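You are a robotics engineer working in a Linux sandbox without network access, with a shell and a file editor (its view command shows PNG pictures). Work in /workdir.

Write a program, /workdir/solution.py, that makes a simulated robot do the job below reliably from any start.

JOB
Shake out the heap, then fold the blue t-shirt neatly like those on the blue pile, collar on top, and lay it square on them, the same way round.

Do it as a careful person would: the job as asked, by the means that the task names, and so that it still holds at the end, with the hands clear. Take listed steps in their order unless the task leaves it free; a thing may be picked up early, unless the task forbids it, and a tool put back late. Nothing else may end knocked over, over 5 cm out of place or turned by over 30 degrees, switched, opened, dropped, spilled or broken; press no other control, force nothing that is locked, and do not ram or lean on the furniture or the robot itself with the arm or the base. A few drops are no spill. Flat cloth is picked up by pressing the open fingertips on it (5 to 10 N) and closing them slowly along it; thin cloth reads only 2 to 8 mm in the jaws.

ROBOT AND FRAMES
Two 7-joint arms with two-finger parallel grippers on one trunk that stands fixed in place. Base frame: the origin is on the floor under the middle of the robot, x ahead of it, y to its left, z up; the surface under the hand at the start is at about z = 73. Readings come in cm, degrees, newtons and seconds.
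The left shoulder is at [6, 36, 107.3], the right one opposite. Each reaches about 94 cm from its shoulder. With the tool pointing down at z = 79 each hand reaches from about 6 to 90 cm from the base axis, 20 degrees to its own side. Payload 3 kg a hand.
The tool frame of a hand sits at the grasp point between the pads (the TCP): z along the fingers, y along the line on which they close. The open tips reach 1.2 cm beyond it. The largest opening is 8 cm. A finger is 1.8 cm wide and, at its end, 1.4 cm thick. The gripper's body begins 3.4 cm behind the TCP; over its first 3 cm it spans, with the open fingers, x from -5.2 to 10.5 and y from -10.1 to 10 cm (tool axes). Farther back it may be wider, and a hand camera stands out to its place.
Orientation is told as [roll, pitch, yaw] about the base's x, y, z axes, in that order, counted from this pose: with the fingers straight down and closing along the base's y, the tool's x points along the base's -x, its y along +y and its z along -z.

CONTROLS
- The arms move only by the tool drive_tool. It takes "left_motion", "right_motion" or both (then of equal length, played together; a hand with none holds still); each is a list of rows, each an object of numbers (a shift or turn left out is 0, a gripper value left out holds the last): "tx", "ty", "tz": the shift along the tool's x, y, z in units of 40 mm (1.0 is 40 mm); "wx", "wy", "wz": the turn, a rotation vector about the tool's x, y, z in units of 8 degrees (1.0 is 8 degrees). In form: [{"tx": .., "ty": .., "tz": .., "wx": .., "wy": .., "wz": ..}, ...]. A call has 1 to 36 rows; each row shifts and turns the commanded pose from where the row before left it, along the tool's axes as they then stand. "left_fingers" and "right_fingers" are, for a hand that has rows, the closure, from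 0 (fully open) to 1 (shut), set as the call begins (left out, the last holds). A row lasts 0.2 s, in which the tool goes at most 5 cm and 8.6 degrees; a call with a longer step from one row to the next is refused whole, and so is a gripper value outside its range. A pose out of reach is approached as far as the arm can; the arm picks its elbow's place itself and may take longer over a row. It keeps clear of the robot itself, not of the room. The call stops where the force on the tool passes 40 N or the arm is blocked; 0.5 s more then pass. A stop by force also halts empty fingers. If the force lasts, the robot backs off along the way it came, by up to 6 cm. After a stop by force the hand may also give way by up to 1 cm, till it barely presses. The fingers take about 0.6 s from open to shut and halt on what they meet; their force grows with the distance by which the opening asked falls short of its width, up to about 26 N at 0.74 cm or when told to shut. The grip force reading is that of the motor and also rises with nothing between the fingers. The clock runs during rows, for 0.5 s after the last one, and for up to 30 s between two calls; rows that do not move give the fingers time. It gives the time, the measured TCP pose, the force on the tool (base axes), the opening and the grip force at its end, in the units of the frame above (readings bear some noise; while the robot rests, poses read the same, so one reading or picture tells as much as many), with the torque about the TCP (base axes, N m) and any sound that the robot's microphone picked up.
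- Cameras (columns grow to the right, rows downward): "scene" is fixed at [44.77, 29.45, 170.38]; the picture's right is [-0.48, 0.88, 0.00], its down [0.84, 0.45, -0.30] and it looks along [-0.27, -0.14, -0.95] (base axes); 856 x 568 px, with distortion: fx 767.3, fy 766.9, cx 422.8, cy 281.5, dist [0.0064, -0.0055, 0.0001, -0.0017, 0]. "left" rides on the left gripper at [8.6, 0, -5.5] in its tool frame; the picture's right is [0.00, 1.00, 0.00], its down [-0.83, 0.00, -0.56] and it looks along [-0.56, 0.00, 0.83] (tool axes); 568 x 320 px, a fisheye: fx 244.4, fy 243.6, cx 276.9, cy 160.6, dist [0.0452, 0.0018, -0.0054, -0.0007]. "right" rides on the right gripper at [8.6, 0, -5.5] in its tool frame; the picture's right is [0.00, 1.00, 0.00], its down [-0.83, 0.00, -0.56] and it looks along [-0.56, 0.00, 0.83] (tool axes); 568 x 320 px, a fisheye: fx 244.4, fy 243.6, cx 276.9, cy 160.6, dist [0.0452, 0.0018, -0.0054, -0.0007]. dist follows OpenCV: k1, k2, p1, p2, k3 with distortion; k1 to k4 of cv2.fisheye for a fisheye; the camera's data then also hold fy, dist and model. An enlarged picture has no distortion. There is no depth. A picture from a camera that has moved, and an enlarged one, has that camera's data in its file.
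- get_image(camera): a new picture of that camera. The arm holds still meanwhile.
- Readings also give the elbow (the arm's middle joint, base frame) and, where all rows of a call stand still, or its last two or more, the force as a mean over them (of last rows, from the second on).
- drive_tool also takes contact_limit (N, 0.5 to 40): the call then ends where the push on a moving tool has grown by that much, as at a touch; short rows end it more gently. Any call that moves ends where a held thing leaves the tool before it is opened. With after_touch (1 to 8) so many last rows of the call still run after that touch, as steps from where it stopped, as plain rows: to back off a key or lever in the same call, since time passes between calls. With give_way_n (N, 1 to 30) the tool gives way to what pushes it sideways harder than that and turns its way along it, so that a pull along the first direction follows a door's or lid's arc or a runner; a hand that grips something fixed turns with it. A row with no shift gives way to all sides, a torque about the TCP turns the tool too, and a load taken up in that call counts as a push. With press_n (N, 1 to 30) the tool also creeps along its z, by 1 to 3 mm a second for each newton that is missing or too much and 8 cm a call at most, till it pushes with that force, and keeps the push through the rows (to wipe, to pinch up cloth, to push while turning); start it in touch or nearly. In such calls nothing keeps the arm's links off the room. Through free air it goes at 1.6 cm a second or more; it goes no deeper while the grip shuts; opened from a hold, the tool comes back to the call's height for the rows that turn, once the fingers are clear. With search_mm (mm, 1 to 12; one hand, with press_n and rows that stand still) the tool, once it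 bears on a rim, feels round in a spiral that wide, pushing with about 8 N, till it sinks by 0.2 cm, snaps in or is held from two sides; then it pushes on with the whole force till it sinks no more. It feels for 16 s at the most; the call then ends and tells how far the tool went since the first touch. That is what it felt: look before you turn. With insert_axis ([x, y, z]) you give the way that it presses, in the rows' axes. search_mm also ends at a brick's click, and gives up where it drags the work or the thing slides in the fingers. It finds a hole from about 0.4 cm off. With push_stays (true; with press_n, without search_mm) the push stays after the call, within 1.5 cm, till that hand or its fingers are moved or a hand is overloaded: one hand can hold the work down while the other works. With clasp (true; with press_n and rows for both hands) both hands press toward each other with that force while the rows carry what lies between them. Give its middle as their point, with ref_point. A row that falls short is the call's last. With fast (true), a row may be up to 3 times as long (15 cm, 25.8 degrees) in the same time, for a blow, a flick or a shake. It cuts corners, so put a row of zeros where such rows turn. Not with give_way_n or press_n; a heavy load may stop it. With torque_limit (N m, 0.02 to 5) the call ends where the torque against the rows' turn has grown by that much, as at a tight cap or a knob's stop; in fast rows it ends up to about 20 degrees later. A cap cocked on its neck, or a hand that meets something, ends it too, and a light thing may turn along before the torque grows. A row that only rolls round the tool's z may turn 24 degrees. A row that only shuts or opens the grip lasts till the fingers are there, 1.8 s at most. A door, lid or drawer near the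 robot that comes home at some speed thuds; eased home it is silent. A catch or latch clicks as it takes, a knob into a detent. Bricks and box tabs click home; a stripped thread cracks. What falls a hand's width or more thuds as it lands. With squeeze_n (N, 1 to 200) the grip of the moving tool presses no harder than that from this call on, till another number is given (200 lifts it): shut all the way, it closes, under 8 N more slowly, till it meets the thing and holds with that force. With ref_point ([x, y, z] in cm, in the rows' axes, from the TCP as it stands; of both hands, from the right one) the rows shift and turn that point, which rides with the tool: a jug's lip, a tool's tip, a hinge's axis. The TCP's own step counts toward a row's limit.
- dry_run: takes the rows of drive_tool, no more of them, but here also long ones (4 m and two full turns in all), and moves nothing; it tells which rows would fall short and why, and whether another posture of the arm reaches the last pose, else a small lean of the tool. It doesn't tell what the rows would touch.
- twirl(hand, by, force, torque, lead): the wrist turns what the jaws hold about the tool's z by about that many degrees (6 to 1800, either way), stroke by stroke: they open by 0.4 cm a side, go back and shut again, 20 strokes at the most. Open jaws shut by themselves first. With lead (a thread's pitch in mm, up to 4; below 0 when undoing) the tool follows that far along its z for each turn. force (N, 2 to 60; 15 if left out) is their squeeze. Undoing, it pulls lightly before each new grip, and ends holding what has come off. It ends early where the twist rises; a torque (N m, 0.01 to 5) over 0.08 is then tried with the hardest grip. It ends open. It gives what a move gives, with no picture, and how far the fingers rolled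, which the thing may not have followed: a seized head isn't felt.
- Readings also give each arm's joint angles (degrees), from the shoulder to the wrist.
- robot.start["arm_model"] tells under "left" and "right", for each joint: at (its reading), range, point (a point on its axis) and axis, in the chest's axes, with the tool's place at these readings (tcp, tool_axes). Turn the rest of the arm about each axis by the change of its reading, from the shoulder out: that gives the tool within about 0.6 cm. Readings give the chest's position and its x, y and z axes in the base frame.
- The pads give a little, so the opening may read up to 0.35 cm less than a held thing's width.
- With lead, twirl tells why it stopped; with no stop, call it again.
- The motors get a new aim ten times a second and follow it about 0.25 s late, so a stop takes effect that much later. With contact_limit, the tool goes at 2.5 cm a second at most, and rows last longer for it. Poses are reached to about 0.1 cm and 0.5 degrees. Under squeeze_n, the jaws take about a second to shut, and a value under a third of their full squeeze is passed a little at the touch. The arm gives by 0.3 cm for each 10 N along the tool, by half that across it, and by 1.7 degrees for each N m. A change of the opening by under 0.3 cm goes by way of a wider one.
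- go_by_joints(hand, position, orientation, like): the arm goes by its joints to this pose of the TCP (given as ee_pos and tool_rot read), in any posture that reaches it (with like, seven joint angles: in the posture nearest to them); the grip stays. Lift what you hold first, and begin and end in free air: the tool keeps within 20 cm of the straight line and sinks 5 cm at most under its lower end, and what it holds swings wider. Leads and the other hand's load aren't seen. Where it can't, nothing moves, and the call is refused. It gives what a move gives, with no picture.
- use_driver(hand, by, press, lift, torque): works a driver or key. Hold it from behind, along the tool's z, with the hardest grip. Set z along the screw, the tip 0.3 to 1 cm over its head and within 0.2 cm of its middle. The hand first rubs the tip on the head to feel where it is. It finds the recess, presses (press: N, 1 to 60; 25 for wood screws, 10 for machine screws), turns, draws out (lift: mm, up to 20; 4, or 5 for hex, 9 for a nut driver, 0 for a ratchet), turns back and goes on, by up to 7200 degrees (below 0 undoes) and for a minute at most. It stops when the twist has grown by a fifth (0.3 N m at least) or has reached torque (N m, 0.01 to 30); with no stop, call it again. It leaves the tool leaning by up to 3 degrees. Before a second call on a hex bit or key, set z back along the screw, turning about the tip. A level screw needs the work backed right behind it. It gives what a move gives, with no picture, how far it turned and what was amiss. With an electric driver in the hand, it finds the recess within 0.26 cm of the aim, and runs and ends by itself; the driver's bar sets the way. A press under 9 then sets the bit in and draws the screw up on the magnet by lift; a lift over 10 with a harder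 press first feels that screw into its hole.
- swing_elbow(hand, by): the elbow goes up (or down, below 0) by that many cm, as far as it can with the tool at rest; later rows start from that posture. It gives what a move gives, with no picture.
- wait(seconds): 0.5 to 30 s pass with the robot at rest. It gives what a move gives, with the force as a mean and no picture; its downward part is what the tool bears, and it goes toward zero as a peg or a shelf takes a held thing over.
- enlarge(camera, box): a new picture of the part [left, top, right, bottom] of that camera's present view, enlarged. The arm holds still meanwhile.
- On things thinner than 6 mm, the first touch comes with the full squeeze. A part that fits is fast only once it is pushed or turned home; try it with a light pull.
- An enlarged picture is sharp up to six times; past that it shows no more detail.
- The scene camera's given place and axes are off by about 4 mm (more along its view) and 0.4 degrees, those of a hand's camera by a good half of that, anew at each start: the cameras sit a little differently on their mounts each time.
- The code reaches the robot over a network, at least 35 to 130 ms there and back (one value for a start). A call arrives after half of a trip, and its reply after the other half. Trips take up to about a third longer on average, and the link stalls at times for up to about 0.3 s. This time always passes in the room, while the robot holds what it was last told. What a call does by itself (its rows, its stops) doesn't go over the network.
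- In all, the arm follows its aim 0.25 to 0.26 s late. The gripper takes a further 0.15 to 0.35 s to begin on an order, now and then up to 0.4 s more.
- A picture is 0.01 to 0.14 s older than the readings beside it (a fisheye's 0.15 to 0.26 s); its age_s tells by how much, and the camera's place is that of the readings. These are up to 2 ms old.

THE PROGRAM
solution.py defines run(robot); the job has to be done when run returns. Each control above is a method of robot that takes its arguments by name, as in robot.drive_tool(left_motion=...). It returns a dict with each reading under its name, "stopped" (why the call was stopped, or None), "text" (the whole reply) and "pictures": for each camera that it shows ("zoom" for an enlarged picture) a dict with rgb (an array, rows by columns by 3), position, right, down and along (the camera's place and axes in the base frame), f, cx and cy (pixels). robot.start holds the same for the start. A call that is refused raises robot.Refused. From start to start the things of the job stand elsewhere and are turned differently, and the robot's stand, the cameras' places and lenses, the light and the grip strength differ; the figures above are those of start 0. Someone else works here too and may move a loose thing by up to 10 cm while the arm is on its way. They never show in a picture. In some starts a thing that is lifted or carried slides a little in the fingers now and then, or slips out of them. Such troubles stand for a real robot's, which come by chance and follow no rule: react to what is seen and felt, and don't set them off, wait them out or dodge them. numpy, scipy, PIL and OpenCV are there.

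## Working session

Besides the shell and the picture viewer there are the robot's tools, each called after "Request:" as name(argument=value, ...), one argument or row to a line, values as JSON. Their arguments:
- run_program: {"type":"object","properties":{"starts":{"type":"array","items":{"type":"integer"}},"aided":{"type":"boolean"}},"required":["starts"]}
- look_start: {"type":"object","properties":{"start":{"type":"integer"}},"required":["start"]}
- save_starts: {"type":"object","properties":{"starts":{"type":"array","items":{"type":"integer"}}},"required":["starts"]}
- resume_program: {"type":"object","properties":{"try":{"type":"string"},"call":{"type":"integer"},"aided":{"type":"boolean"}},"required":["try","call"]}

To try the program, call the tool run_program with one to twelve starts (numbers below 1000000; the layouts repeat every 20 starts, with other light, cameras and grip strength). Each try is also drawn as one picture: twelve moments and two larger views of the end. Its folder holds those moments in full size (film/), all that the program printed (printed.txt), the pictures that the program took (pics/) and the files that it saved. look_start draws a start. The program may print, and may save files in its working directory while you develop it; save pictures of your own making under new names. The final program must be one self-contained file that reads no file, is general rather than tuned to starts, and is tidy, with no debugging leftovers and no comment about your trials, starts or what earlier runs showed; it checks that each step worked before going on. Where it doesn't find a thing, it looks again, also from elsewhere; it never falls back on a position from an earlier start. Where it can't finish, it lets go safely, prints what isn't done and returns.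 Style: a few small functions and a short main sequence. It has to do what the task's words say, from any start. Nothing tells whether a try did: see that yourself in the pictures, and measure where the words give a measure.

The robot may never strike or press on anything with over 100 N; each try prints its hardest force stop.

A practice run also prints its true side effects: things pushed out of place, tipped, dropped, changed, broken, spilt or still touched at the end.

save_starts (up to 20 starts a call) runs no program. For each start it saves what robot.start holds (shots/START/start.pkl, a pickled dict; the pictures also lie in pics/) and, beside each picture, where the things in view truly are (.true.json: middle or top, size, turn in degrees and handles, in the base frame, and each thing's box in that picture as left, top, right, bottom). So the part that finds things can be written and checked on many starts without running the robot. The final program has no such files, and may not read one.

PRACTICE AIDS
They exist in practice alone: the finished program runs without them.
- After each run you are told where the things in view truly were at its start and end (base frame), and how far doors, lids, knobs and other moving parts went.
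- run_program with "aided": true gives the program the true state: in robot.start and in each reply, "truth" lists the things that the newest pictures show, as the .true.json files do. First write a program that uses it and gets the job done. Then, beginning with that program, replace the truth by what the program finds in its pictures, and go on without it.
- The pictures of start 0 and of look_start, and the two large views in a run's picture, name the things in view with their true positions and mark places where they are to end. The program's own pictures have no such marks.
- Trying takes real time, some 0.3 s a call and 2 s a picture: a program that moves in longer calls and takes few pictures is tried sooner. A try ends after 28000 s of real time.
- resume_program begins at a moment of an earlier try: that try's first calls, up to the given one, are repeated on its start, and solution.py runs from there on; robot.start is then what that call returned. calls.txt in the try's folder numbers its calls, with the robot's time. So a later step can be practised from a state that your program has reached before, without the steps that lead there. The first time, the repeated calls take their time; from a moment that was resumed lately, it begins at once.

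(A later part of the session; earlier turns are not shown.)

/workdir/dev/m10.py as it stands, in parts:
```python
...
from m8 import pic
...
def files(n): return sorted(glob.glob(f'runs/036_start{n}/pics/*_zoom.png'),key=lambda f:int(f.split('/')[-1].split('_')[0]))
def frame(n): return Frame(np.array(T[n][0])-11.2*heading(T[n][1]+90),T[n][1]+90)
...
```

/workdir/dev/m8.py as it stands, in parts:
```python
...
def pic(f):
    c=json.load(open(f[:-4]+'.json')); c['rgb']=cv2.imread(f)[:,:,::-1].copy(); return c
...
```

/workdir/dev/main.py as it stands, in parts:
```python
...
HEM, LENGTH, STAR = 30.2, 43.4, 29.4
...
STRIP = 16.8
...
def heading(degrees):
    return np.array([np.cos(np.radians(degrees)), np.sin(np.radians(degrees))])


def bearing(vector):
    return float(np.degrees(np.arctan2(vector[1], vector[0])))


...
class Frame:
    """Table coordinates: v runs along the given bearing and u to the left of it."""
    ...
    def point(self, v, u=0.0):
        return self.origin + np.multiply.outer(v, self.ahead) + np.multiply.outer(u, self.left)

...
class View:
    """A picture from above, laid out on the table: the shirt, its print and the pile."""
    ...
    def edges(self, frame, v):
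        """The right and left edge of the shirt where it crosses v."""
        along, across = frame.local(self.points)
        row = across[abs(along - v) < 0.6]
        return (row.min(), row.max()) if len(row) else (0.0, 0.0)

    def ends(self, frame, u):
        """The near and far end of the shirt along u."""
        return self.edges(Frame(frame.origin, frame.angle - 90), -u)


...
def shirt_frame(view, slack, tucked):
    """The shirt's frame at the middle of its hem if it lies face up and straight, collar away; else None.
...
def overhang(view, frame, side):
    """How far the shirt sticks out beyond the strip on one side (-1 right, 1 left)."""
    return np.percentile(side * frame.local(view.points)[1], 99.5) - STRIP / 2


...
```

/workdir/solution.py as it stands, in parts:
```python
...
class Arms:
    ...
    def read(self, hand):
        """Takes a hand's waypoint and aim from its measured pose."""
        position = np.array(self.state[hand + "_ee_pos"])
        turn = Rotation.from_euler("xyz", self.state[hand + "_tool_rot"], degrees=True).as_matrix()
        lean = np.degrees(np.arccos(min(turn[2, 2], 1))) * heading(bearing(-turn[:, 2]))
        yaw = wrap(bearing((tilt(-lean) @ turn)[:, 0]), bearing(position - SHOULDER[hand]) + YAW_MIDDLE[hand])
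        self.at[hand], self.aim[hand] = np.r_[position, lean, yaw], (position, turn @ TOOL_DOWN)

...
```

Request:
run_program(
  starts=[140,141,142,143,144,145,146,147,148,149,150,151],
)

```text
start 140: the program ran to its end; ended at 257 s after 121 calls; force stops 0; side effects: none; picture: runs/036_start140/film.png
truly, at the start (base frame, cm): blue t-shirt middle [35.0, 26.0, 76.5], its own corners (two of the hem, then the upper outer ends) [[34.3, 21.8, 73.1], [32.3, 26.9, 73.2], [34.3, 37.0, 73.2], [40.7, 22.2, 73.1]], the middle of its top edge [34.8, 28.0, 79.5], 18% lying open; brass hasp pin middle [48.1, 67.0, 73.9], turned -90.0 degrees; folded blue t-shirt middle [45.0, -0.4, 76.1], turned -70.0 degrees; folded blue t-shirt middle [45.8, 0.6, 74.0], turned -73.0 degrees; cedar flag case middle [46.0, 81.8, 75.5], turned -90.0 degrees; blue star banner middle [82.9, 24.8, 75.1], its own corners [[81.7, 33.5, 73.1], [74.0, 24.7, 73.9], [91.1, 19.5, 73.1], [81.6, 32.8, 74.2]], 25% lying open
truly, at the end (base frame, cm): blue t-shirt middle [44.7, 0.7, 78.7], its own corners (two of the hem, then the upper outer ends) [[52.0, 11.6, 76.1], [54.0, -1.1, 78.9], [48.7, 3.5, 78.1], [51.2, -1.0, 79.6]], the middle of its top edge [53.6, 4.3, 77.6], 27% lying open; folded blue t-shirt middle [45.0, -0.4, 76.1], turned -70.0 degrees; folded blue t-shirt middle [45.8, 0.6, 74.0], turned -73.0 degrees
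truly, parts that move: cedar case lid turns from 0 (shut) to 100 (open) degrees: 100 at the start, 100 to 100 on the way, 100 at the end

start 141: the program ran to its end; ended at 1537 s after 735 calls; force stops 0; side effects: none; picture: runs/036_start141/film.png
truly, at the start (base frame, cm): blue t-shirt middle [35.0, 28.0, 76.5], its own corners (two of the hem, then the upper outer ends) [[35.7, 32.2, 73.1], [37.7, 27.1, 73.2], [35.7, 17.0, 73.2], [29.3, 31.8, 73.1]], the middle of its top edge [35.2, 26.0, 79.5], 18% lying open; folded blue t-shirt middle [47.2, 5.3, 76.1], turned -93.0 degrees; folded blue t-shirt middle [48.2, 5.3, 74.0], turned -96.0 degrees; brass hasp pin middle [48.1, 67.0, 73.9], turned -90.0 degrees
truly, at the end (base frame, cm): blue t-shirt middle [47.4, 5.2, 78.4], its own corners (two of the hem, then the upper outer ends) [[58.4, 10.5, 77.8], [58.8, -0.9, 78.4], [51.8, 8.7, 79.9], [53.1, 9.4, 78.9]], the middle of its top edge [56.0, 4.3, 78.4], 29% lying open; folded blue t-shirt middle [47.3, 4.8, 76.1], turned -91.0 degrees; folded blue t-shirt middle [48.2, 5.3, 74.0], turned -96.0 degrees
truly, parts that move: cedar case lid turns from 0 (shut) to 100 (open) degrees: 100 at the start, 100 to 100 on the way, 100 at the end
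setback: a pinch missed
setback: the sides do not lie straight
setback: the sides do not lie straight
setback: the sides do not lie straight

start 142: the program ran to its end; ended at 301 s after 142 calls; force stops 0; side effects: none; picture: runs/036_start142/film.png
truly, at the start (base frame, cm): blue t-shirt middle [35.0, 28.0, 76.5], its own corners (two of the hem, then the upper outer ends) [[35.7, 32.2, 73.1], [37.7, 27.1, 73.2], [35.7, 17.0, 73.2], [29.3, 31.8, 73.1]], the middle of its top edge [35.2, 26.0, 79.5], 18% lying open; folded blue t-shirt middle [48.4, 3.7, 76.1], turned -99.0 degrees; folded blue t-shirt middle [49.4, 3.4, 74.0], turned -102.0 degrees; brass hasp pin middle [48.1, 67.0, 73.9], turned -90.0 degrees; blue star banner middle [82.9, 24.8, 75.1], its own corners [[81.7, 33.5, 73.1], [74.0, 24.7, 73.9], [91.1, 19.5, 73.1], [81.6, 32.8, 74.2]], 25% lying open
truly, at the end (base frame, cm): blue t-shirt middle [48.6, 5.0, 78.6], its own corners (two of the hem, then the upper outer ends) [[61.0, 11.7, 76.4], [55.9, -0.8, 78.7], [54.3, 5.9, 78.8], [53.0, 1.8, 77.7]], the middle of its top edge [58.5, 3.6, 77.6], 27% lying open; folded blue t-shirt middle [48.2, 3.6, 76.1], turned -100.0 degrees; folded blue t-shirt middle [49.1, 3.4, 74.0], turned -102.0 degrees
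truly, parts that move: cedar case lid turns from 0 (shut) to 100 (open) degrees: 100 at the start, 100 to 100 on the way, 100 at the end

start 143: the program ran to its end; ended at 306 s after 152 calls; force stops 0; side effects: none; picture: runs/036_start143/film.png
truly, at the start (base frame, cm): blue t-shirt middle [35.0, 26.0, 76.5], its own corners (two of the hem, then the upper outer ends) [[34.3, 21.8, 73.1], [32.3, 26.9, 73.2], [34.3, 37.0, 73.2], [40.7, 22.2, 73.1]], the middle of its top edge [34.7, 28.0, 79.5], 18% lying open; folded blue t-shirt middle [46.9, -1.6, 76.1], turned -88.0 degrees; folded blue t-shirt middle [47.9, -1.2, 74.0], turned -91.0 degrees; brass hasp pin middle [48.1, 67.0, 73.9], turned -90.0 degrees
truly, at the end (base frame, cm): blue t-shirt middle [47.0, -1.0, 78.5], its own corners (two of the hem, then the upper outer ends) [[58.7, 6.9, 76.4], [58.4, -5.2, 79.1], [51.3, 1.9, 78.2], [51.6, -4.7, 79.3]], the middle of its top edge [55.8, -1.0, 78.5], 28% lying open; folded blue t-shirt middle [46.9, -1.6, 76.1], turned -88.0 degrees; folded blue t-shirt middle [47.9, -1.2, 74.0], turned -91.0 degrees
truly, parts that move: cedar case lid turns from 0 (shut) to 100 (open) degrees: 100 at the start, 100 to 100 on the way, 100 at the end

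start 144: the program ran to its end; ended at 291 s after 133 calls; force stops 0; side effects: none; picture: runs/036_start144/film.png
truly, at the start (base frame, cm): blue t-shirt middle [35.0, 26.0, 76.5], its own corners (two of the hem, then the upper outer ends) [[34.3, 21.8, 73.1], [32.3, 26.9, 73.2], [34.3, 37.0, 73.2], [40.7, 22.2, 73.1]], the middle of its top edge [34.7, 28.0, 79.5], 18% lying open; folded blue t-shirt middle [54.0, -2.7, 76.1], turned -88.0 degrees; folded blue t-shirt middle [55.0, -2.3, 74.0], turned -91.0 degrees; brass hasp pin middle [48.1, 67.0, 73.9], turned -90.0 degrees
truly, at the end (base frame, cm): blue t-shirt middle [53.6, -3.6, 79.0], its own corners (two of the hem, then the upper outer ends) [[62.0, 1.1, 79.0], [63.6, -9.1, 77.8], [58.0, -1.2, 79.7], [59.7, -5.8, 79.5]], the middle of its top edge [63.6, -2.2, 77.9], 26% lying open; folded blue t-shirt middle [54.0, -2.7, 76.1], turned -88.0 degrees; folded blue t-shirt middle [55.0, -2.3, 74.0], turned -91.0 degrees
truly, parts that move: cedar case lid turns from 0 (shut) to 100 (open) degrees: 100 at the start, 100 to 100 on the way, 100 at the end

start 145: the program ran to its end; ended at 265 s after 123 calls; force stops 0; side effects: none; picture: runs/036_start145/film.png
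truly, at the start (base frame, cm): blue t-shirt middle [34.6, 25.3, 76.3], its own corners (two of the hem, then the upper outer ends) [[42.6, 26.2, 73.1], [35.5, 25.1, 73.1], [29.8, 35.2, 73.1], [40.2, 18.1, 73.1]], the middle of its top edge [26.1, 27.7, 73.5], 20% lying open; folded blue t-shirt middle [43.6, -0.3, 76.1], turned -70.0 degrees; folded blue t-shirt middle [44.5, 0.6, 74.0], turned -73.0 degrees; brass hasp pin middle [48.1, 67.0, 73.9], turned -90.0 degrees
truly, at the end (base frame, cm): blue t-shirt middle [43.2, -0.5, 78.9], its own corners (two of the hem, then the upper outer ends) [[50.9, 7.3, 78.0], [52.6, -2.8, 78.6], [48.4, -0.3, 78.6], [46.8, 0.7, 78.0]], the middle of its top edge [52.3, 2.6, 77.4], 27% lying open; folded blue t-shirt middle [43.6, -0.3, 76.1], turned -70.0 degrees; folded blue t-shirt middle [44.5, 0.6, 74.0], turned -73.0 degrees
truly, parts that move: cedar case lid turns from 0 (shut) to 100 (open) degrees: 100 at the start, 100 to 100 on the way, 100 at the end

start 146: the program ran to its end; ended at 296 s after 143 calls; force stops 0; side effects: none; picture: runs/036_start146/film.png
truly, at the start (base frame, cm): blue t-shirt middle [35.0, 26.0, 76.5], its own corners (two of the hem, then the upper outer ends) [[34.3, 21.8, 73.1], [32.3, 26.9, 73.2], [34.3, 37.0, 73.2], [40.7, 22.2, 73.1]], the middle of its top edge [34.8, 28.0, 79.5], 18% lying open; folded blue t-shirt middle [52.0, -1.6, 76.1], turned -64.0 degrees; folded blue t-shirt middle [52.7, -1.0, 74.0], turned -67.0 degrees; brass hasp pin middle [48.1, 67.0, 73.9], turned -90.0 degrees; cedar flag case middle [46.0, 81.8, 75.5], turned -90.0 degrees
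truly, at the end (base frame, cm): blue t-shirt middle [50.8, -0.9, 78.9], its own corners (two of the hem, then the upper outer ends) [[58.4, 7.1, 77.4], [59.2, -1.6, 77.7], [55.0, 2.2, 80.4], [50.4, 2.8, 81.6]], the middle of its top edge [59.8, 4.3, 77.3], 26% lying open; folded blue t-shirt middle [52.0, -1.6, 76.1], turned -64.0 degrees; folded blue t-shirt middle [52.7, -1.0, 74.0], turned -67.0 degrees
truly, parts that move: cedar case lid turns from 0 (shut) to 100 (open) degrees: 100 at the start, 100 to 100 on the way, 100 at the end

start 147: the program ran to its end; ended at 233 s after 110 calls; force stops 0; side effects: none; picture: runs/036_start147/film.png
truly, at the start (base frame, cm): blue t-shirt middle [34.6, 25.3, 76.3], its own corners (two of the hem, then the upper outer ends) [[42.6, 26.2, 73.1], [35.5, 25.1, 73.1], [29.8, 35.2, 73.1], [40.2, 18.1, 73.1]], the middle of its top edge [26.1, 27.7, 73.5], 20% lying open; folded blue t-shirt middle [41.2, 0.3, 76.1], turned -102.0 degrees; folded blue t-shirt middle [42.2, 0.1, 74.0], turned -104.0 degrees; brass hasp pin middle [48.1, 67.0, 73.9], turned -90.0 degrees; cedar flag case middle [46.0, 81.8, 75.5], turned -90.0 degrees; blue star banner middle [82.9, 24.8, 75.1], its own corners [[81.7, 33.5, 73.1], [74.0, 24.7, 73.9], [91.1, 19.5, 73.1], [81.6, 32.8, 74.2]], 25% lying open
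truly, at the end (base frame, cm): blue t-shirt middle [40.7, 0.4, 78.4], its own corners (two of the hem, then the upper outer ends) [[53.0, 5.6, 77.8], [50.9, -6.9, 78.4], [44.2, 0.1, 78.9], [43.9, -3.1, 78.5]], the middle of its top edge [50.0, -0.9, 78.4], 29% lying open; folded blue t-shirt middle [41.2, 0.3, 76.1], turned -102.0 degrees; folded blue t-shirt middle [42.2, 0.1, 74.0], turned -104.0 degrees
truly, parts that move: cedar case lid turns from 0 (shut) to 100 (open) degrees: 100 at the start, 100 to 100 on the way, 100 at the end

start 148: the program ran to its end; ended at 280 s after 133 calls; force stops 0; side effects: none; picture: runs/036_start148/film.png
truly, at the start (base frame, cm): blue t-shirt middle [35.0, 28.0, 76.5], its own corners (two of the hem, then the upper outer ends) [[35.7, 32.2, 73.1], [37.7, 27.1, 73.2], [35.7, 17.0, 73.2], [29.3, 31.8, 73.1]], the middle of its top edge [35.2, 26.0, 79.5], 18% lying open; folded blue t-shirt middle [42.3, 2.3, 76.1], turned -75.0 degrees; folded blue t-shirt middle [43.3, 3.5, 74.0], turned -77.0 degrees; brass hasp pin middle [48.1, 67.0, 73.9], turned -90.0 degrees
truly, at the end (base frame, cm): blue t-shirt middle [42.6, 3.0, 78.9], its own corners (two of the hem, then the upper outer ends) [[49.9, 13.2, 75.8], [51.3, -1.6, 78.3], [47.0, 4.0, 80.0], [45.1, 4.4, 79.7]], the middle of its top edge [53.0, 6.4, 78.0], 29% lying open; folded blue t-shirt middle [42.3, 2.3, 76.1], turned -75.0 degrees; folded blue t-shirt middle [43.3, 3.5, 74.0], turned -77.0 degrees
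truly, parts that move: cedar case lid turns from 0 (shut) to 100 (open) degrees: 100 at the start, 100 to 100 on the way, 100 at the end

start 149: the program ran to its end; ended at 224 s after 112 calls; force stops 0; side effects: none; picture: runs/036_start149/film.png
truly, at the start (base frame, cm): blue t-shirt middle [35.0, 28.0, 76.5], its own corners (two of the hem, then the upper outer ends) [[35.7, 32.2, 73.1], [37.7, 27.1, 73.2], [35.7, 17.0, 73.2], [29.3, 31.8, 73.1]], the middle of its top edge [35.2, 26.0, 79.5], 18% lying open; folded blue t-shirt middle [45.6, 2.1, 76.1], turned -71.0 degrees; folded blue t-shirt middle [46.5, 3.1, 74.0], turned -74.0 degrees; brass hasp pin middle [48.1, 67.0, 73.9], turned -90.0 degrees
truly, at the end (base frame, cm): blue t-shirt middle [45.3, 2.4, 78.9], its own corners (two of the hem, then the upper outer ends) [[50.9, 11.8, 79.3], [52.9, 0.6, 78.9], [51.1, 3.6, 79.5], [50.2, 5.2, 79.2]], the middle of its top edge [55.2, 6.9, 77.4], 30% lying open; folded blue t-shirt middle [45.5, 2.0, 76.1], turned -72.0 degrees; folded blue t-shirt middle [46.4, 3.0, 74.0], turned -75.0 degrees
truly, parts that move: cedar case lid turns from 0 (shut) to 100 (open) degrees: 100 at the start, 100 to 100 on the way, 100 at the end

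start 150: the program ran to its end; ended at 651 s after 313 calls; force stops 0; side effects: none; picture: runs/036_start150/film.png
truly, at the start (base frame, cm): blue t-shirt middle [34.6, 25.3, 76.3], its own corners (two of the hem, then the upper outer ends) [[42.6, 26.2, 73.1], [35.5, 25.1, 73.1], [29.8, 35.2, 73.1], [40.2, 18.1, 73.1]], the middle of its top edge [26.1, 27.7, 73.5], 20% lying open; folded blue t-shirt middle [45.8, 2.1, 76.1], turned -85.0 degrees; folded blue t-shirt middle [47.0, 2.8, 74.0], turned -88.0 degrees; brass hasp pin middle [48.1, 67.0, 73.9], turned -90.0 degrees; blue star banner middle [82.9, 24.8, 75.1], its own corners [[81.7, 33.5, 73.1], [74.0, 24.7, 73.9], [91.1, 19.5, 73.1], [81.6, 32.8, 74.2]], 25% lying open; cedar flag case middle [46.0, 81.8, 75.5], turned -90.0 degrees
truly, at the end (base frame, cm): blue t-shirt middle [45.6, 1.9, 78.6], its own corners (two of the hem, then the upper outer ends) [[57.4, 5.7, 77.8], [56.7, -2.2, 78.0], [49.4, -1.2, 79.9], [48.9, 0.9, 80.0]], the middle of its top edge [55.0, 2.4, 78.4], 28% lying open; folded blue t-shirt middle [45.8, 2.1, 76.1], turned -85.0 degrees; folded blue t-shirt middle [47.0, 2.8, 74.0], turned -88.0 degrees
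truly, parts that move: cedar case lid turns from 0 (shut) to 100 (open) degrees: 100 at the start, 100 to 100 on the way, 100 at the end
setback: the shirt does not lie square on the pile

start 151: the program ran to its end; ended at 222 s after 106 calls; force stops 0; side effects: none; picture: runs/036_start151/film.png
truly, at the start (base frame, cm): blue t-shirt middle [34.6, 25.3, 76.3], its own corners (two of the hem, then the upper outer ends) [[42.6, 26.2, 73.1], [35.5, 25.1, 73.1], [29.8, 35.2, 73.1], [40.2, 18.1, 73.1]], the middle of its top edge [26.1, 27.7, 73.5], 20% lying open; folded blue t-shirt middle [46.5, -3.7, 76.1], turned -97.0 degrees; folded blue t-shirt middle [47.5, -4.0, 74.0], turned -99.0 degrees; brass hasp pin middle [48.1, 67.0, 73.9], turned -90.0 degrees; blue star banner middle [82.9, 24.8, 75.1], its own corners [[81.7, 33.5, 73.1], [74.0, 24.7, 73.9], [91.1, 19.5, 73.1], [81.6, 32.8, 74.2]], 25% lying open; cedar flag case middle [46.0, 81.8, 75.5], turned -90.0 degrees
truly, at the end (base frame, cm): blue t-shirt middle [46.8, -3.2, 78.5], its own corners (two of the hem, then the upper outer ends) [[57.2, -1.1, 78.0], [57.3, -9.7, 78.4], [50.5, 0.8, 78.1], [52.1, -7.2, 78.9]], the middle of its top edge [56.6, -3.0, 78.8], 27% lying open; folded blue t-shirt middle [46.5, -3.7, 76.1], turned -97.0 degrees; folded blue t-shirt middle [47.5, -4.0, 74.0], turned -99.0 degrees
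truly, parts that move: cedar case lid turns from 0 (shut) to 100 (open) degrees: 100 at the start, 100 to 100 on the way, 100 at the end
```

```bash
cd /workdir; cmp solution.py dev/main_v8.py && cmp solution.py runs/036_start140/solution.py && echo same
python - <<'E'
s=open('dev/m9.py').read()
a=s.index('T={'); b=s.index('def files')
T='''T={140:((45,-.4),-70,(44.7,.7),(53.6,4.3)),141:((47.3,4.8),-91,(47.4,5.2),(56,4.3)),142:((48.2,3.6),-100,(48.6,5),(58.5,3.6)),
143:((46.9,-1.6),-88,(47,-1),(55.8,-1)),144:((54,-2.7),-88,(53.6,-3.6),(63.6,-2.2)),145:((43.6,-.3),-70,(43.2,-.5),(52.3,2.6)),
146:((52,-1.6),-64,(50.8,-.9),(59.8,4.3)),147:((41.2,.3),-102,(40.7,.4),(50,-.9)),148:((42.3,2.3),-75,(42.6,3),(53,6.4)),
149:((45.5,2),-72,(45.3,2.4),(55.2,6.9)),150:((45.8,2.1),-85,(45.6,1.9),(55,2.4)),151:((46.5,-3.7),-97,(46.8,-3.2),(56.6,-3))}
'''
open('dev/m10.py','w').write((s[:a]+T+s[b:]).replace('034_','036_'))
E
python dev/m10.py
```

```text
same
140 widest open 91% centre off 1.1 collar dir 2 print 2.6 v [ 0.8 21.7] u [-9.1 11.1]
141 widest open 93% centre off 0.4 collar dir -5 print 0.1 v [ 0.8 22.9] u [-9.8 10.5]
142 widest open 92% centre off 1.5 collar dir 2 print 1.5 v [ 0.6 22.3] u [-9.7 11.2]
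143 widest open 89% centre off 0.6 collar dir -2 print -1.2 v [ 0.7 22.7] u [-10.   10.7]
144 widest open 96% centre off 1.0 collar dir 6 print 1.1 v [-0.1 21.4] u [-9.9  9.9]
145 widest open 99% centre off 0.4 collar dir -1 print -2.0 v [ 0.5 21.8] u [-10.9  10. ]
146 widest open 89% centre off 1.4 collar dir 4 print 3.7 v [ 0.2 21.2] u [-9.3 10.3]
147 widest open 95% centre off 0.5 collar dir 4 print 4.6 v [-0.6 21.9] u [-10.6  10.8]
148 widest open 89% centre off 0.8 collar dir 3 print 0.4 v [ 1.  23.4] u [-9.9 11.1]
149 widest open 86% centre off 0.4 collar dir 6 print 1.0 v [ 1.  22.7] u [-10.8  11.9]
150 widest open 93% centre off 0.3 collar dir -2 print -4.3 v [ 0.5 22.7] u [-11.2   9.8]
151 widest open 95% centre off 0.6 collar dir 8 print 5.2 v [ 0.5 22.6] u [-8.8 11.6]
```

View /workdir/dev/t.png

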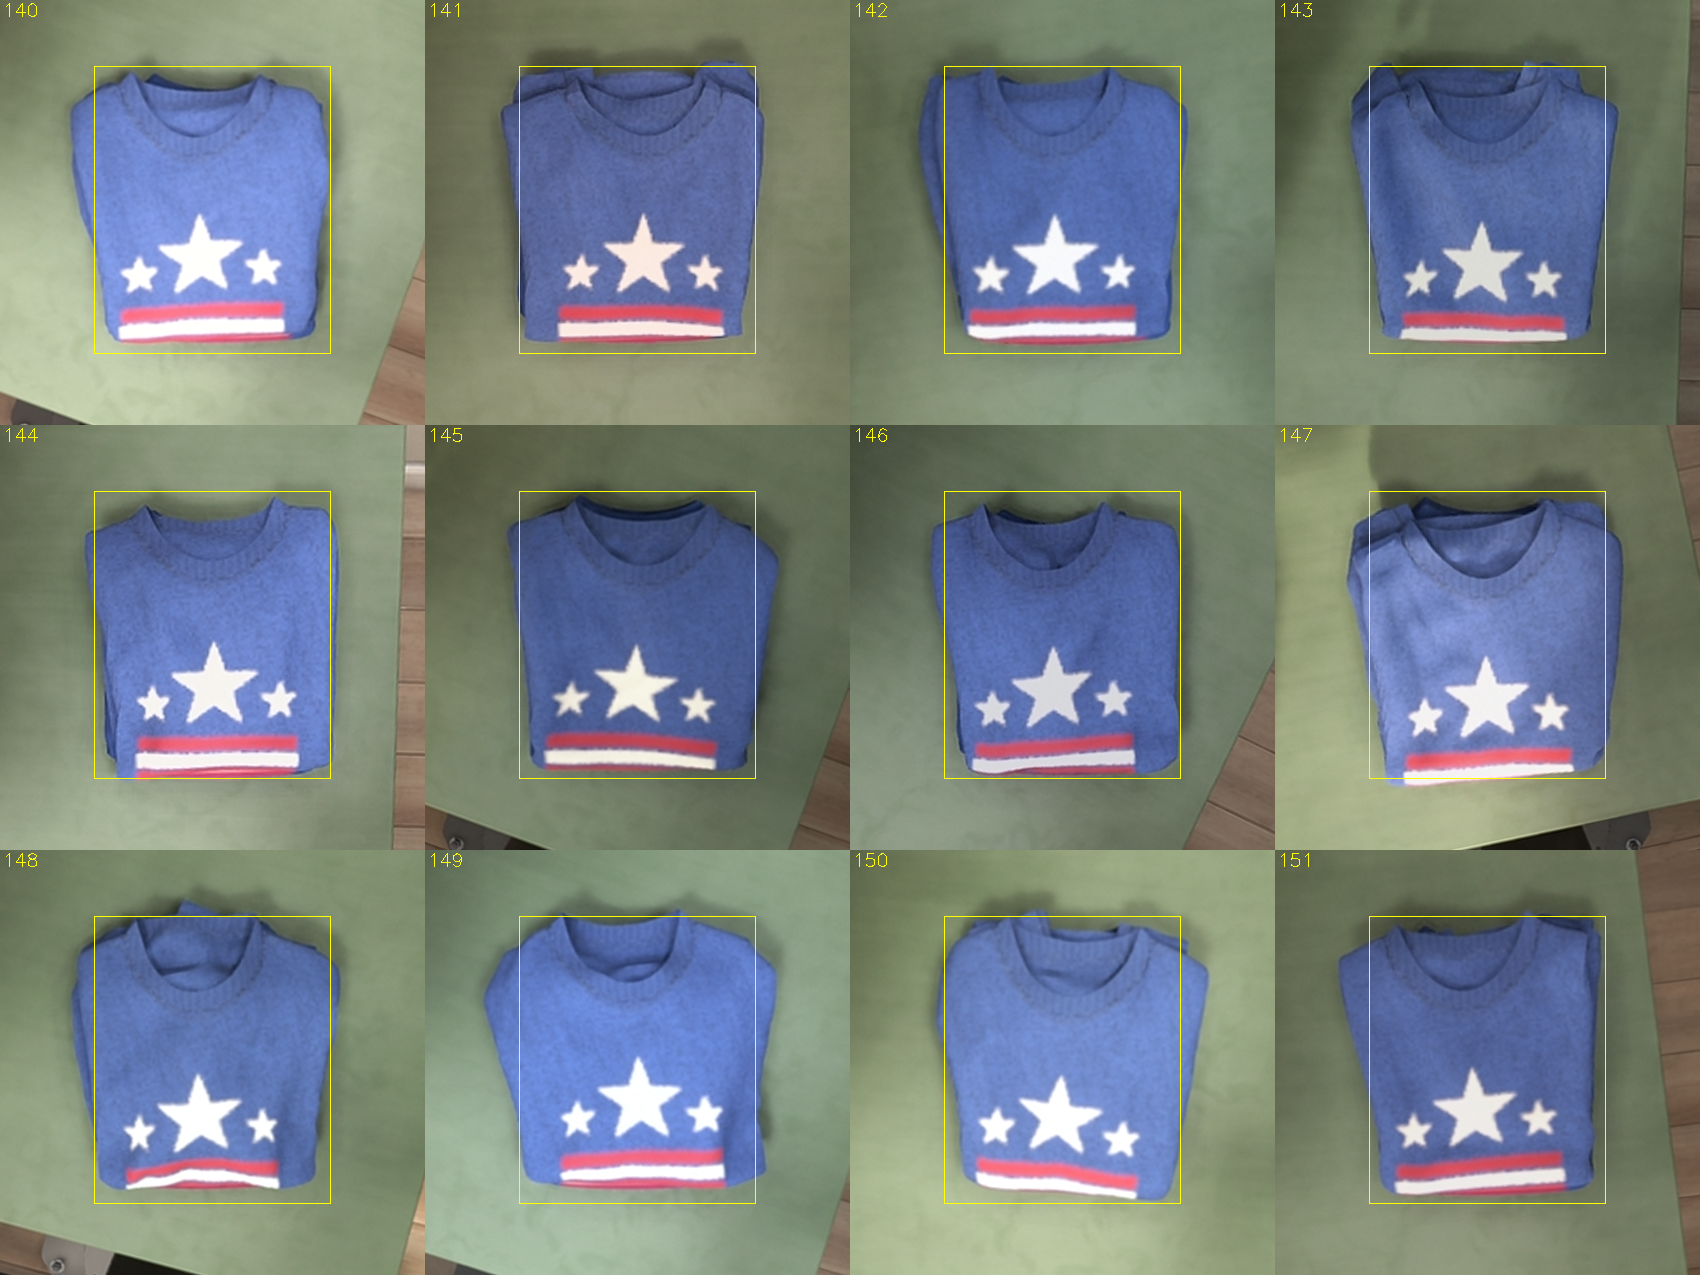

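```bash
cd /workdir; cat > dev/m11.py <<'E'
import sys; sys.path.insert(0,'dev')
from m10 import *
n=int(sys.argv[1]); P=frame(n); ims=[]
for i,f in enumerate(files(n)):
    v=View(pic(f),P); im=np.ascontiguousarray(v.colours[::-1,::-1]); im=cv2.resize(im,None,fx=.5,fy=.5,interpolation=cv2.INTER_AREA)
    flat=shirt_frame(v,2.8,False) is not None if v.area>60 else False
    fr=shirt_frame(v,4,True) if v.area>60 else None
    cv2.putText(im,f'{i} {v.area:.0f}'+(' F' if flat else '')+(' T' if fr else ''),(2,14),0,.5,(255,255,0),1); ims.append(im)
    print(i,round(v.area),'front',v.front and round(v.front.angle),flat,fr and [round(overhang(v,fr,s),1) for s in (-1,1)])
c=8
while len(ims)%c: ims.append(ims[0]*0)
cv2.imwrite(sys.argv[2],np.vstack([np.hstack(ims[i:i+c]) for i in range(0,len(ims),c)])[:,:,::-1])
E
python dev/m11.py 141 dev/t.png; echo; python dev/m11.py 150 dev/t2.png; cat runs/036_start141/printed.txt; grep -il "left the tool\|slip\|thud" runs/036_start*/*.txt; head -20 runs/036_start141/calls.txt | cut -c1-200
```

```text
0 275 front None False None
1 542 front None False None
2 814 front None False None
3 1151 front -170 False None
4 979 front None False None
5 763 front None False None
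6 543 front None False None
7 612 front None False None
8 769 front None False None
9 822 front None False None
10 825 front None False None
11 735 front None False None
12 704 front None False None
13 556 front None False None
14 602 front None False None
15 597 front None False None
16 710 front -19 False None
17 1005 front None False None
18 920 front None False None
19 707 front None False None
20 911 front None False None
21 1319 front -7 True [np.float64(7.9), np.float64(10.9)]
22 1116 front -3 False None
23 1116 front -3 False None
24 1135 front None False None
25 358 front None False None
26 626 front None False None
27 711 front None False None
28 801 front None False None
29 939 front None False None
30 1430 front None False None
31 934 front None False None
32 1358 front -8 True [np.float64(8.3), np.float64(11.7)]
33 1100 front 0 False None
34 1101 front 0 False None
35 1183 front -3 False None
36 1109 front None False None
37 1370 front -7 True [np.float64(8.2), np.float64(12.2)]
38 1130 front -4 False None
39 1130 front -4 False None
40 1179 front 6 False None
41 1024 front 39 False None
42 957 front None False None
43 1378 front -6 True [np.float64(10.8), np.float64(11.4)]
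44 1114 front -2 False [np.float64(1.0), np.float64(11.0)]
45 774 front -2 False [np.float64(2.2), np.float64(0.1)]
46 777 front -3 False [np.float64(2.2), np.float64(-0.2)]
47 744 front -2 False [np.float64(0.0), np.float64(0.6)]
48 5 front None False None

0 306 front None False None
1 569 front None False None
2 1069 front 29 False None
3 972 front None False None
4 1350 front -5 False None
5 1068 front None False None
6 1392 front -3 True [np.float64(11.2), np.float64(10.8)]
7 1084 front -4 False [np.float64(-0.1), np.float64(12.5)]
8 637 front -5 False [np.float64(-1.0), np.float64(0.5)]
9 19 front None False None
10 23 front None False None
11 468 front None False None
12 771 front None False None
13 762 front None False None
14 811 front None False None
15 989 front None False None
16 1413 front None False None
17 940 front None False None
18 1426 front -10 True [np.float64(10.2), np.float64(11.7)]
19 1127 front -3 False [np.float64(0.4), np.float64(12.8)]
20 755 front -4 False [np.float64(1.5), np.float64(0.1)]
21 4 front None False None
setback: a pinch missed
setback: the sides do not lie straight
setback: the sides do not lie straight
setback: the sides do not lie straight
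1 3.2 s go_by_joints
2 6.0 s go_by_joints
3 6.8 s drive_tool
4 6.9 s enlarge
5 7.1 s dry_run
6 10.9 s drive_tool
7 12.2 s drive_tool
8 13.4 s drive_tool
9 17.1 s drive_tool
10 19.3 s drive_tool
11 24.3 s drive_tool
12 29.9 s drive_tool
13 31.4 s drive_tool
14 33.9 s go_by_joints
15 35.3 s drive_tool
16 35.4 s enlarge
17 35.6 s dry_run
18 39.5 s drive_tool
19 40.7 s drive_tool
20 42.3 s drive_tool
```

View /workdir/dev/t.png

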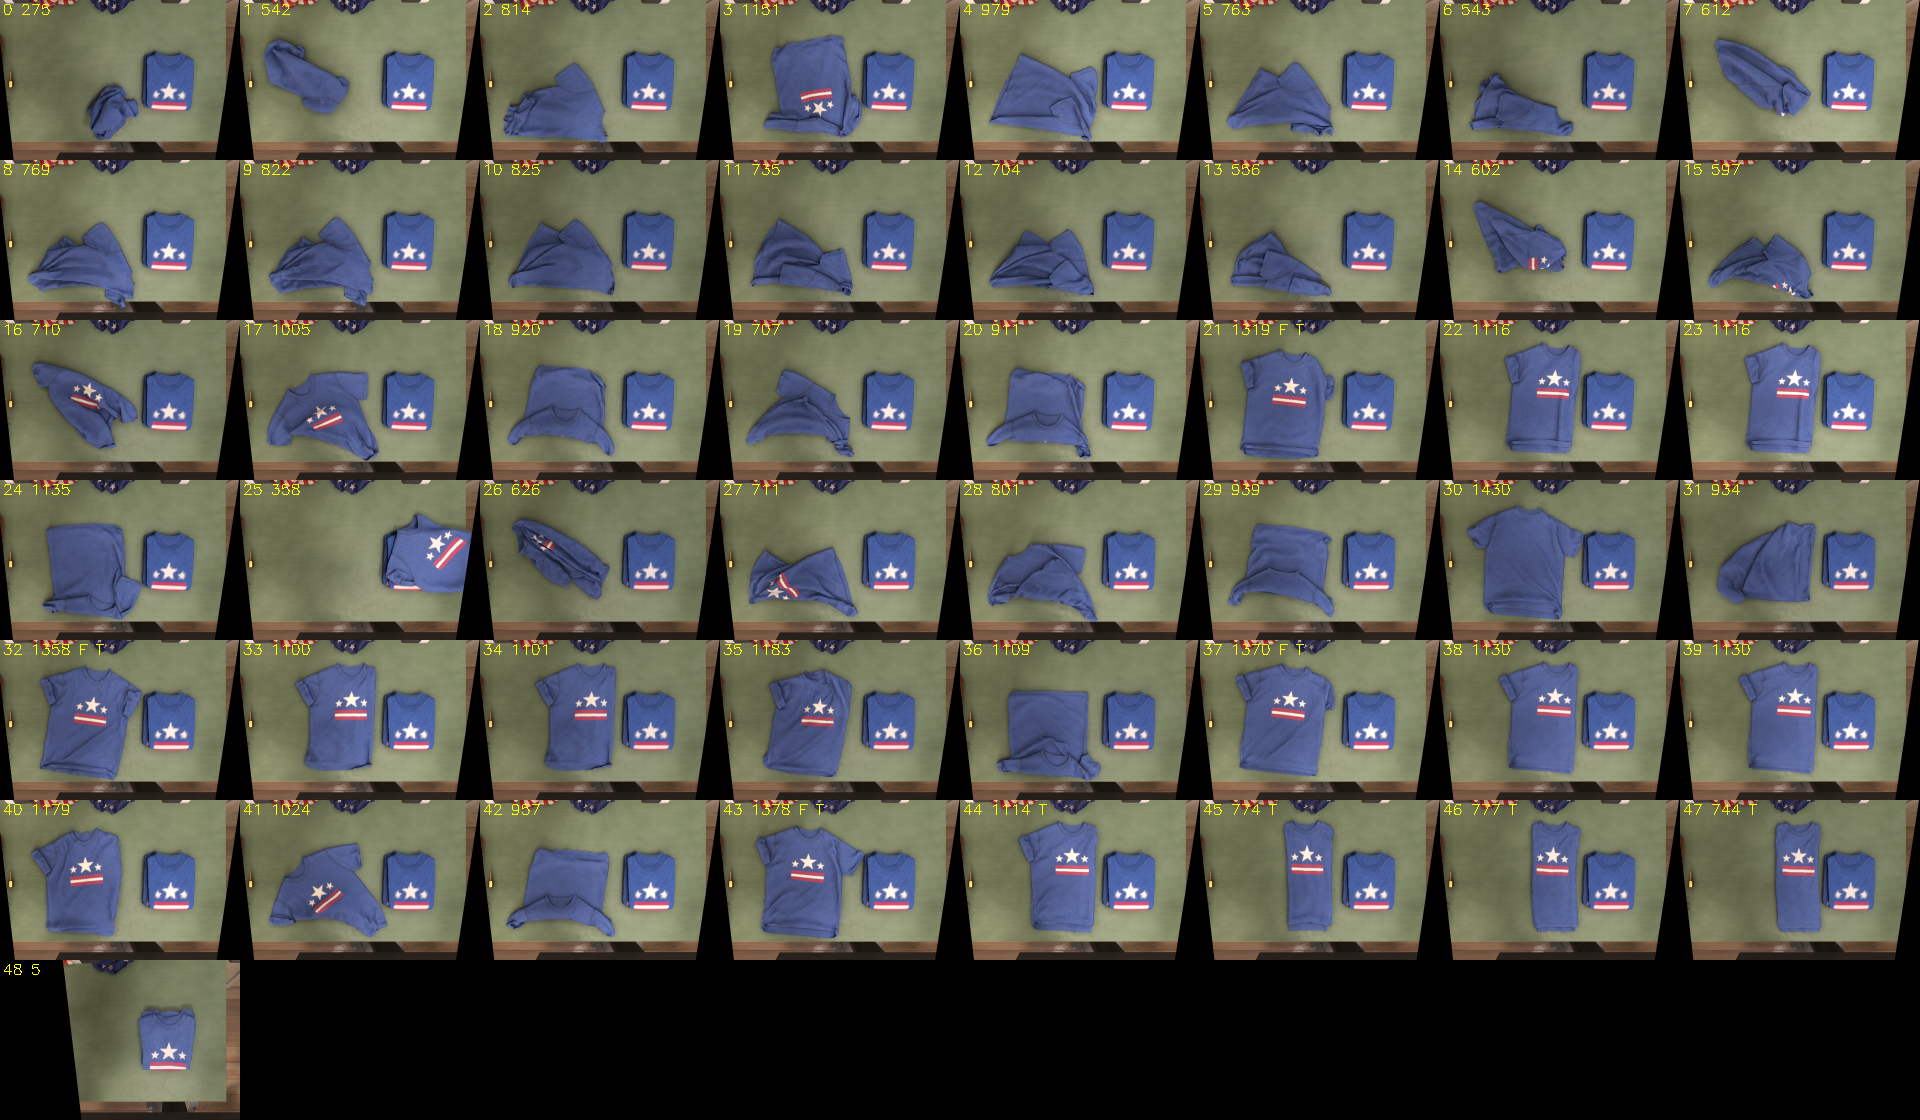

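View /workdir/dev/t2.png

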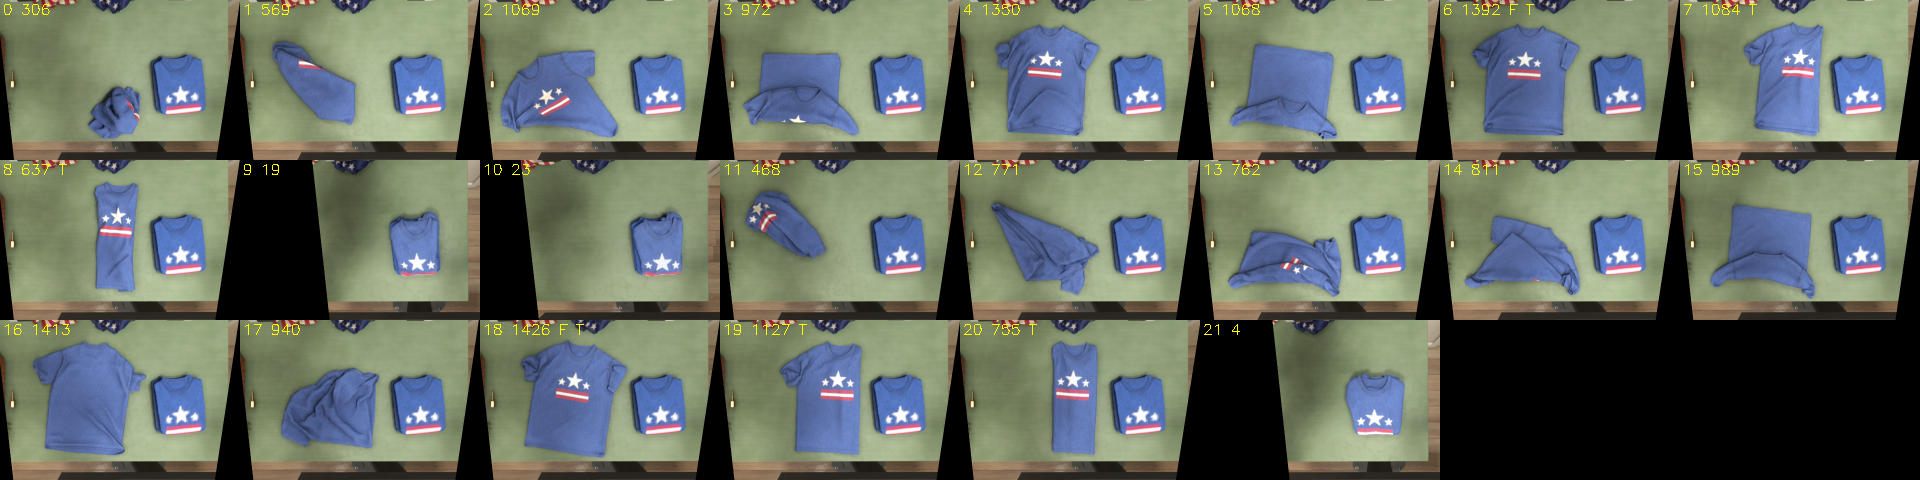

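```bash
cd /workdir; cat > dev/m12.py <<'E'
import sys; sys.path.insert(0,'dev')
from m10 import *
n=141; P=frame(n); fs=files(n)
for i in (21,22,32,33,37,38,43,44):
    view=View(pic(fs[i]),P)
    fr = Frame(view.front.point(-STAR), view.front.angle)
    right, left = view.edges(fr, 7)
    middle = (left + right) / 2 if abs(left + right) < 3 else right + STRIP / 2 if left > -right else 0
    a0=fr.angle
    if abs(middle) < 2:
        angle = bearing(view.front.origin - fr.point(7, middle))
        fr = Frame(view.front.origin - STAR * heading(angle), angle)
    near, far = np.transpose([view.ends(fr, u) for u in (-6, 6)])
    sides = np.abs([view.edges(fr, v) for v in (7, 13, 20)]).T
    print(i,fs[i].split('/')[-1],'ang',round(a0,1),round(fr.angle,1),'r,l',round(right,1),round(left,1),'mid',round(middle,1),'near',near.round(1),'far',far.round(1),'sides',sides.round(1).tolist())
print([f.split('/')[-1] for f in fs[23:27]])
E
python dev/m12.py; grep -n enlarge runs/036_start141/calls.txt | sed -n 24,27p; ls runs/036_start141/film runs/036_start141/pics | head -40
```

```text
21 394_zoom.png ang -6.6 -6.6 r,l -13.7 17.1 mid -5.3 near [0.8 0.1] far [42.6 43.6] sides [[13.7, 14.2, 14.5], [17.1, 17.0, 16.8]]
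22 408_zoom.png ang -3.2 -2.9 r,l -8.5 17.8 mid -0.1 near [-0.1 -0.3] far [42.7 43.6] sides [[8.4, 8.3, 8.8], [17.8, 17.5, 16.9]]
32 570_zoom.png ang -8.2 -11.6 r,l -14.0 16.7 mid 1.3 near [1.3 0.7] far [43.9 44.1] sides [[15.1, 15.5, 15.4], [15.4, 15.6, 15.9]]
33 583_zoom.png ang 0.3 -0.8 r,l -8.0 18.4 mid 0.4 near [2.6 1.2] far [43.6 44. ] sides [[8.4, 8.9, 9.0], [18.0, 16.7, 16.6]]
37 639_zoom.png ang -7.0 -7.0 r,l -14.0 17.4 mid -5.6 near [-0.3 -0.4] far [42.9 42.9] sides [[14.0, 14.5, 14.6], [17.4, 17.2, 16.9]]
38 653_zoom.png ang -3.9 -1.7 r,l -9.3 17.1 mid -0.9 near [-1.3 -0.5] far [43.1 42.5] sides [[8.4, 8.6, 8.6], [17.9, 17.8, 17.3]]
43 734_zoom.png ang -5.7 -7.2 r,l -14.9 16.0 mid 0.6 near [ 0.  -0.4] far [42.7 43.1] sides [[15.4, 15.3, 14.8], [15.4, 15.4, 15.8]]
44 748_zoom.png ang -1.8 1.3 r,l -9.6 15.6 mid -1.2 near [-1.2 -0.1] far [42.6 43.1] sides [[8.4, 8.7, 9.1], [16.8, 16.7, 16.3]]
['411_zoom.png', '429_zoom.png', '451_zoom.png', '465_zoom.png']
359:359 727.3 s enlarge
376:376 763.7 s enlarge
397:397 809.9 s enlarge
411:411 834.2 s enlarge
runs/036_start141/film:
00_0s.png
01_47s.png
02_92s.png
03_149s.png
04_238s.png
05_371s.png
06_514s.png
07_671s.png
08_834s.png
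09_1031s.png
10_1277s.png
11_1537s.png

runs/036_start141/pics:
000_left.json
000_left.png
000_right.json
000_right.png
000_scene.json
000_scene.png
005_zoom.json
005_zoom.png
022_zoom.json
022_zoom.png
044_zoom.json
044_zoom.png
067_zoom.json
067_zoom.png
089_zoom.json
089_zoom.png
110_zoom.json
110_zoom.png
130_zoom.json
130_zoom.png
144_zoom.json
144_zoom.png
163_zoom.json
163_zoom.png
185_zoom.json
```

```bash
cd /workdir; sed -n 408,466p runs/036_start141/calls.txt | paste - - - ; python - <<'E'
import cv2,numpy as np
d='runs/036_start141/pics/'
ims=[cv2.imread(d+f) for f in ('429_zoom.png','451_zoom.png','465_zoom.png')]
print([i.shape for i in ims])
cv2.imwrite('dev/t.png',cv2.resize(np.hstack(ims),None,fx=.7,fy=.7,interpolation=cv2.INTER_AREA))
E
```

```text
408 830.0 s drive_tool	409 832.5 s go_by_joints	410 834.1 s drive_tool
411 834.2 s enlarge	412 834.4 s dry_run	413 838.2 s drive_tool
414 839.4 s drive_tool	415 841.0 s drive_tool	416 844.2 s drive_tool
417 846.3 s drive_tool	418 847.1 s drive_tool	419 849.4 s drive_tool
420 851.4 s drive_tool	421 856.2 s drive_tool	422 857.5 s drive_tool
423 858.3 s drive_tool	424 860.4 s drive_tool	425 862.3 s go_by_joints
426 865.6 s go_by_joints	427 867.6 s drive_tool	428 867.7 s enlarge
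429 867.9 s dry_run	430 871.6 s drive_tool	431 873.0 s drive_tool
432 874.6 s drive_tool	433 877.8 s drive_tool	434 880.2 s drive_tool
435 881.0 s drive_tool	436 883.3 s drive_tool	437 885.0 s drive_tool
438 889.8 s drive_tool	439 891.0 s drive_tool	440 892.0 s drive_tool
441 893.4 s drive_tool	442 895.4 s go_by_joints	443 898.8 s go_by_joints
444 900.4 s drive_tool	445 900.5 s enlarge	446 900.7 s dry_run
447 905.1 s drive_tool	448 906.3 s drive_tool	449 908.1 s drive_tool
450 911.6 s drive_tool	451 914.1 s drive_tool	452 914.9 s drive_tool
453 917.1 s drive_tool	454 918.8 s drive_tool	455 923.6 s drive_tool
456 924.8 s drive_tool	457 926.4 s drive_tool	458 928.7 s drive_tool
459 932.5 s go_by_joints	460 936.5 s go_by_joints	461 938.1 s drive_tool
462 938.2 s enlarge	463 938.4 s dry_run	464 942.4 s drive_tool
465 943.6 s drive_tool	466 949.3 s drive_tool	
[(568, 568, 3), (568, 568, 3), (568, 568, 3)]
```

View /workdir/dev/t.png

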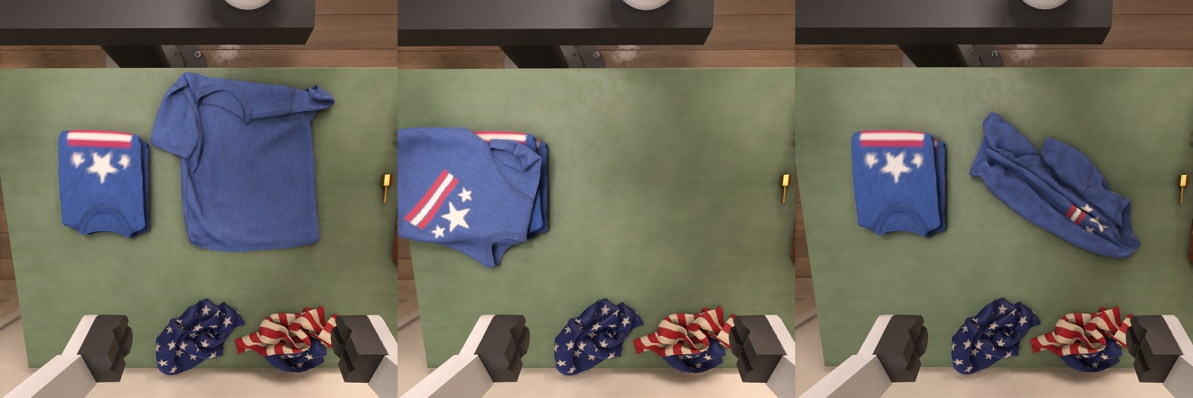

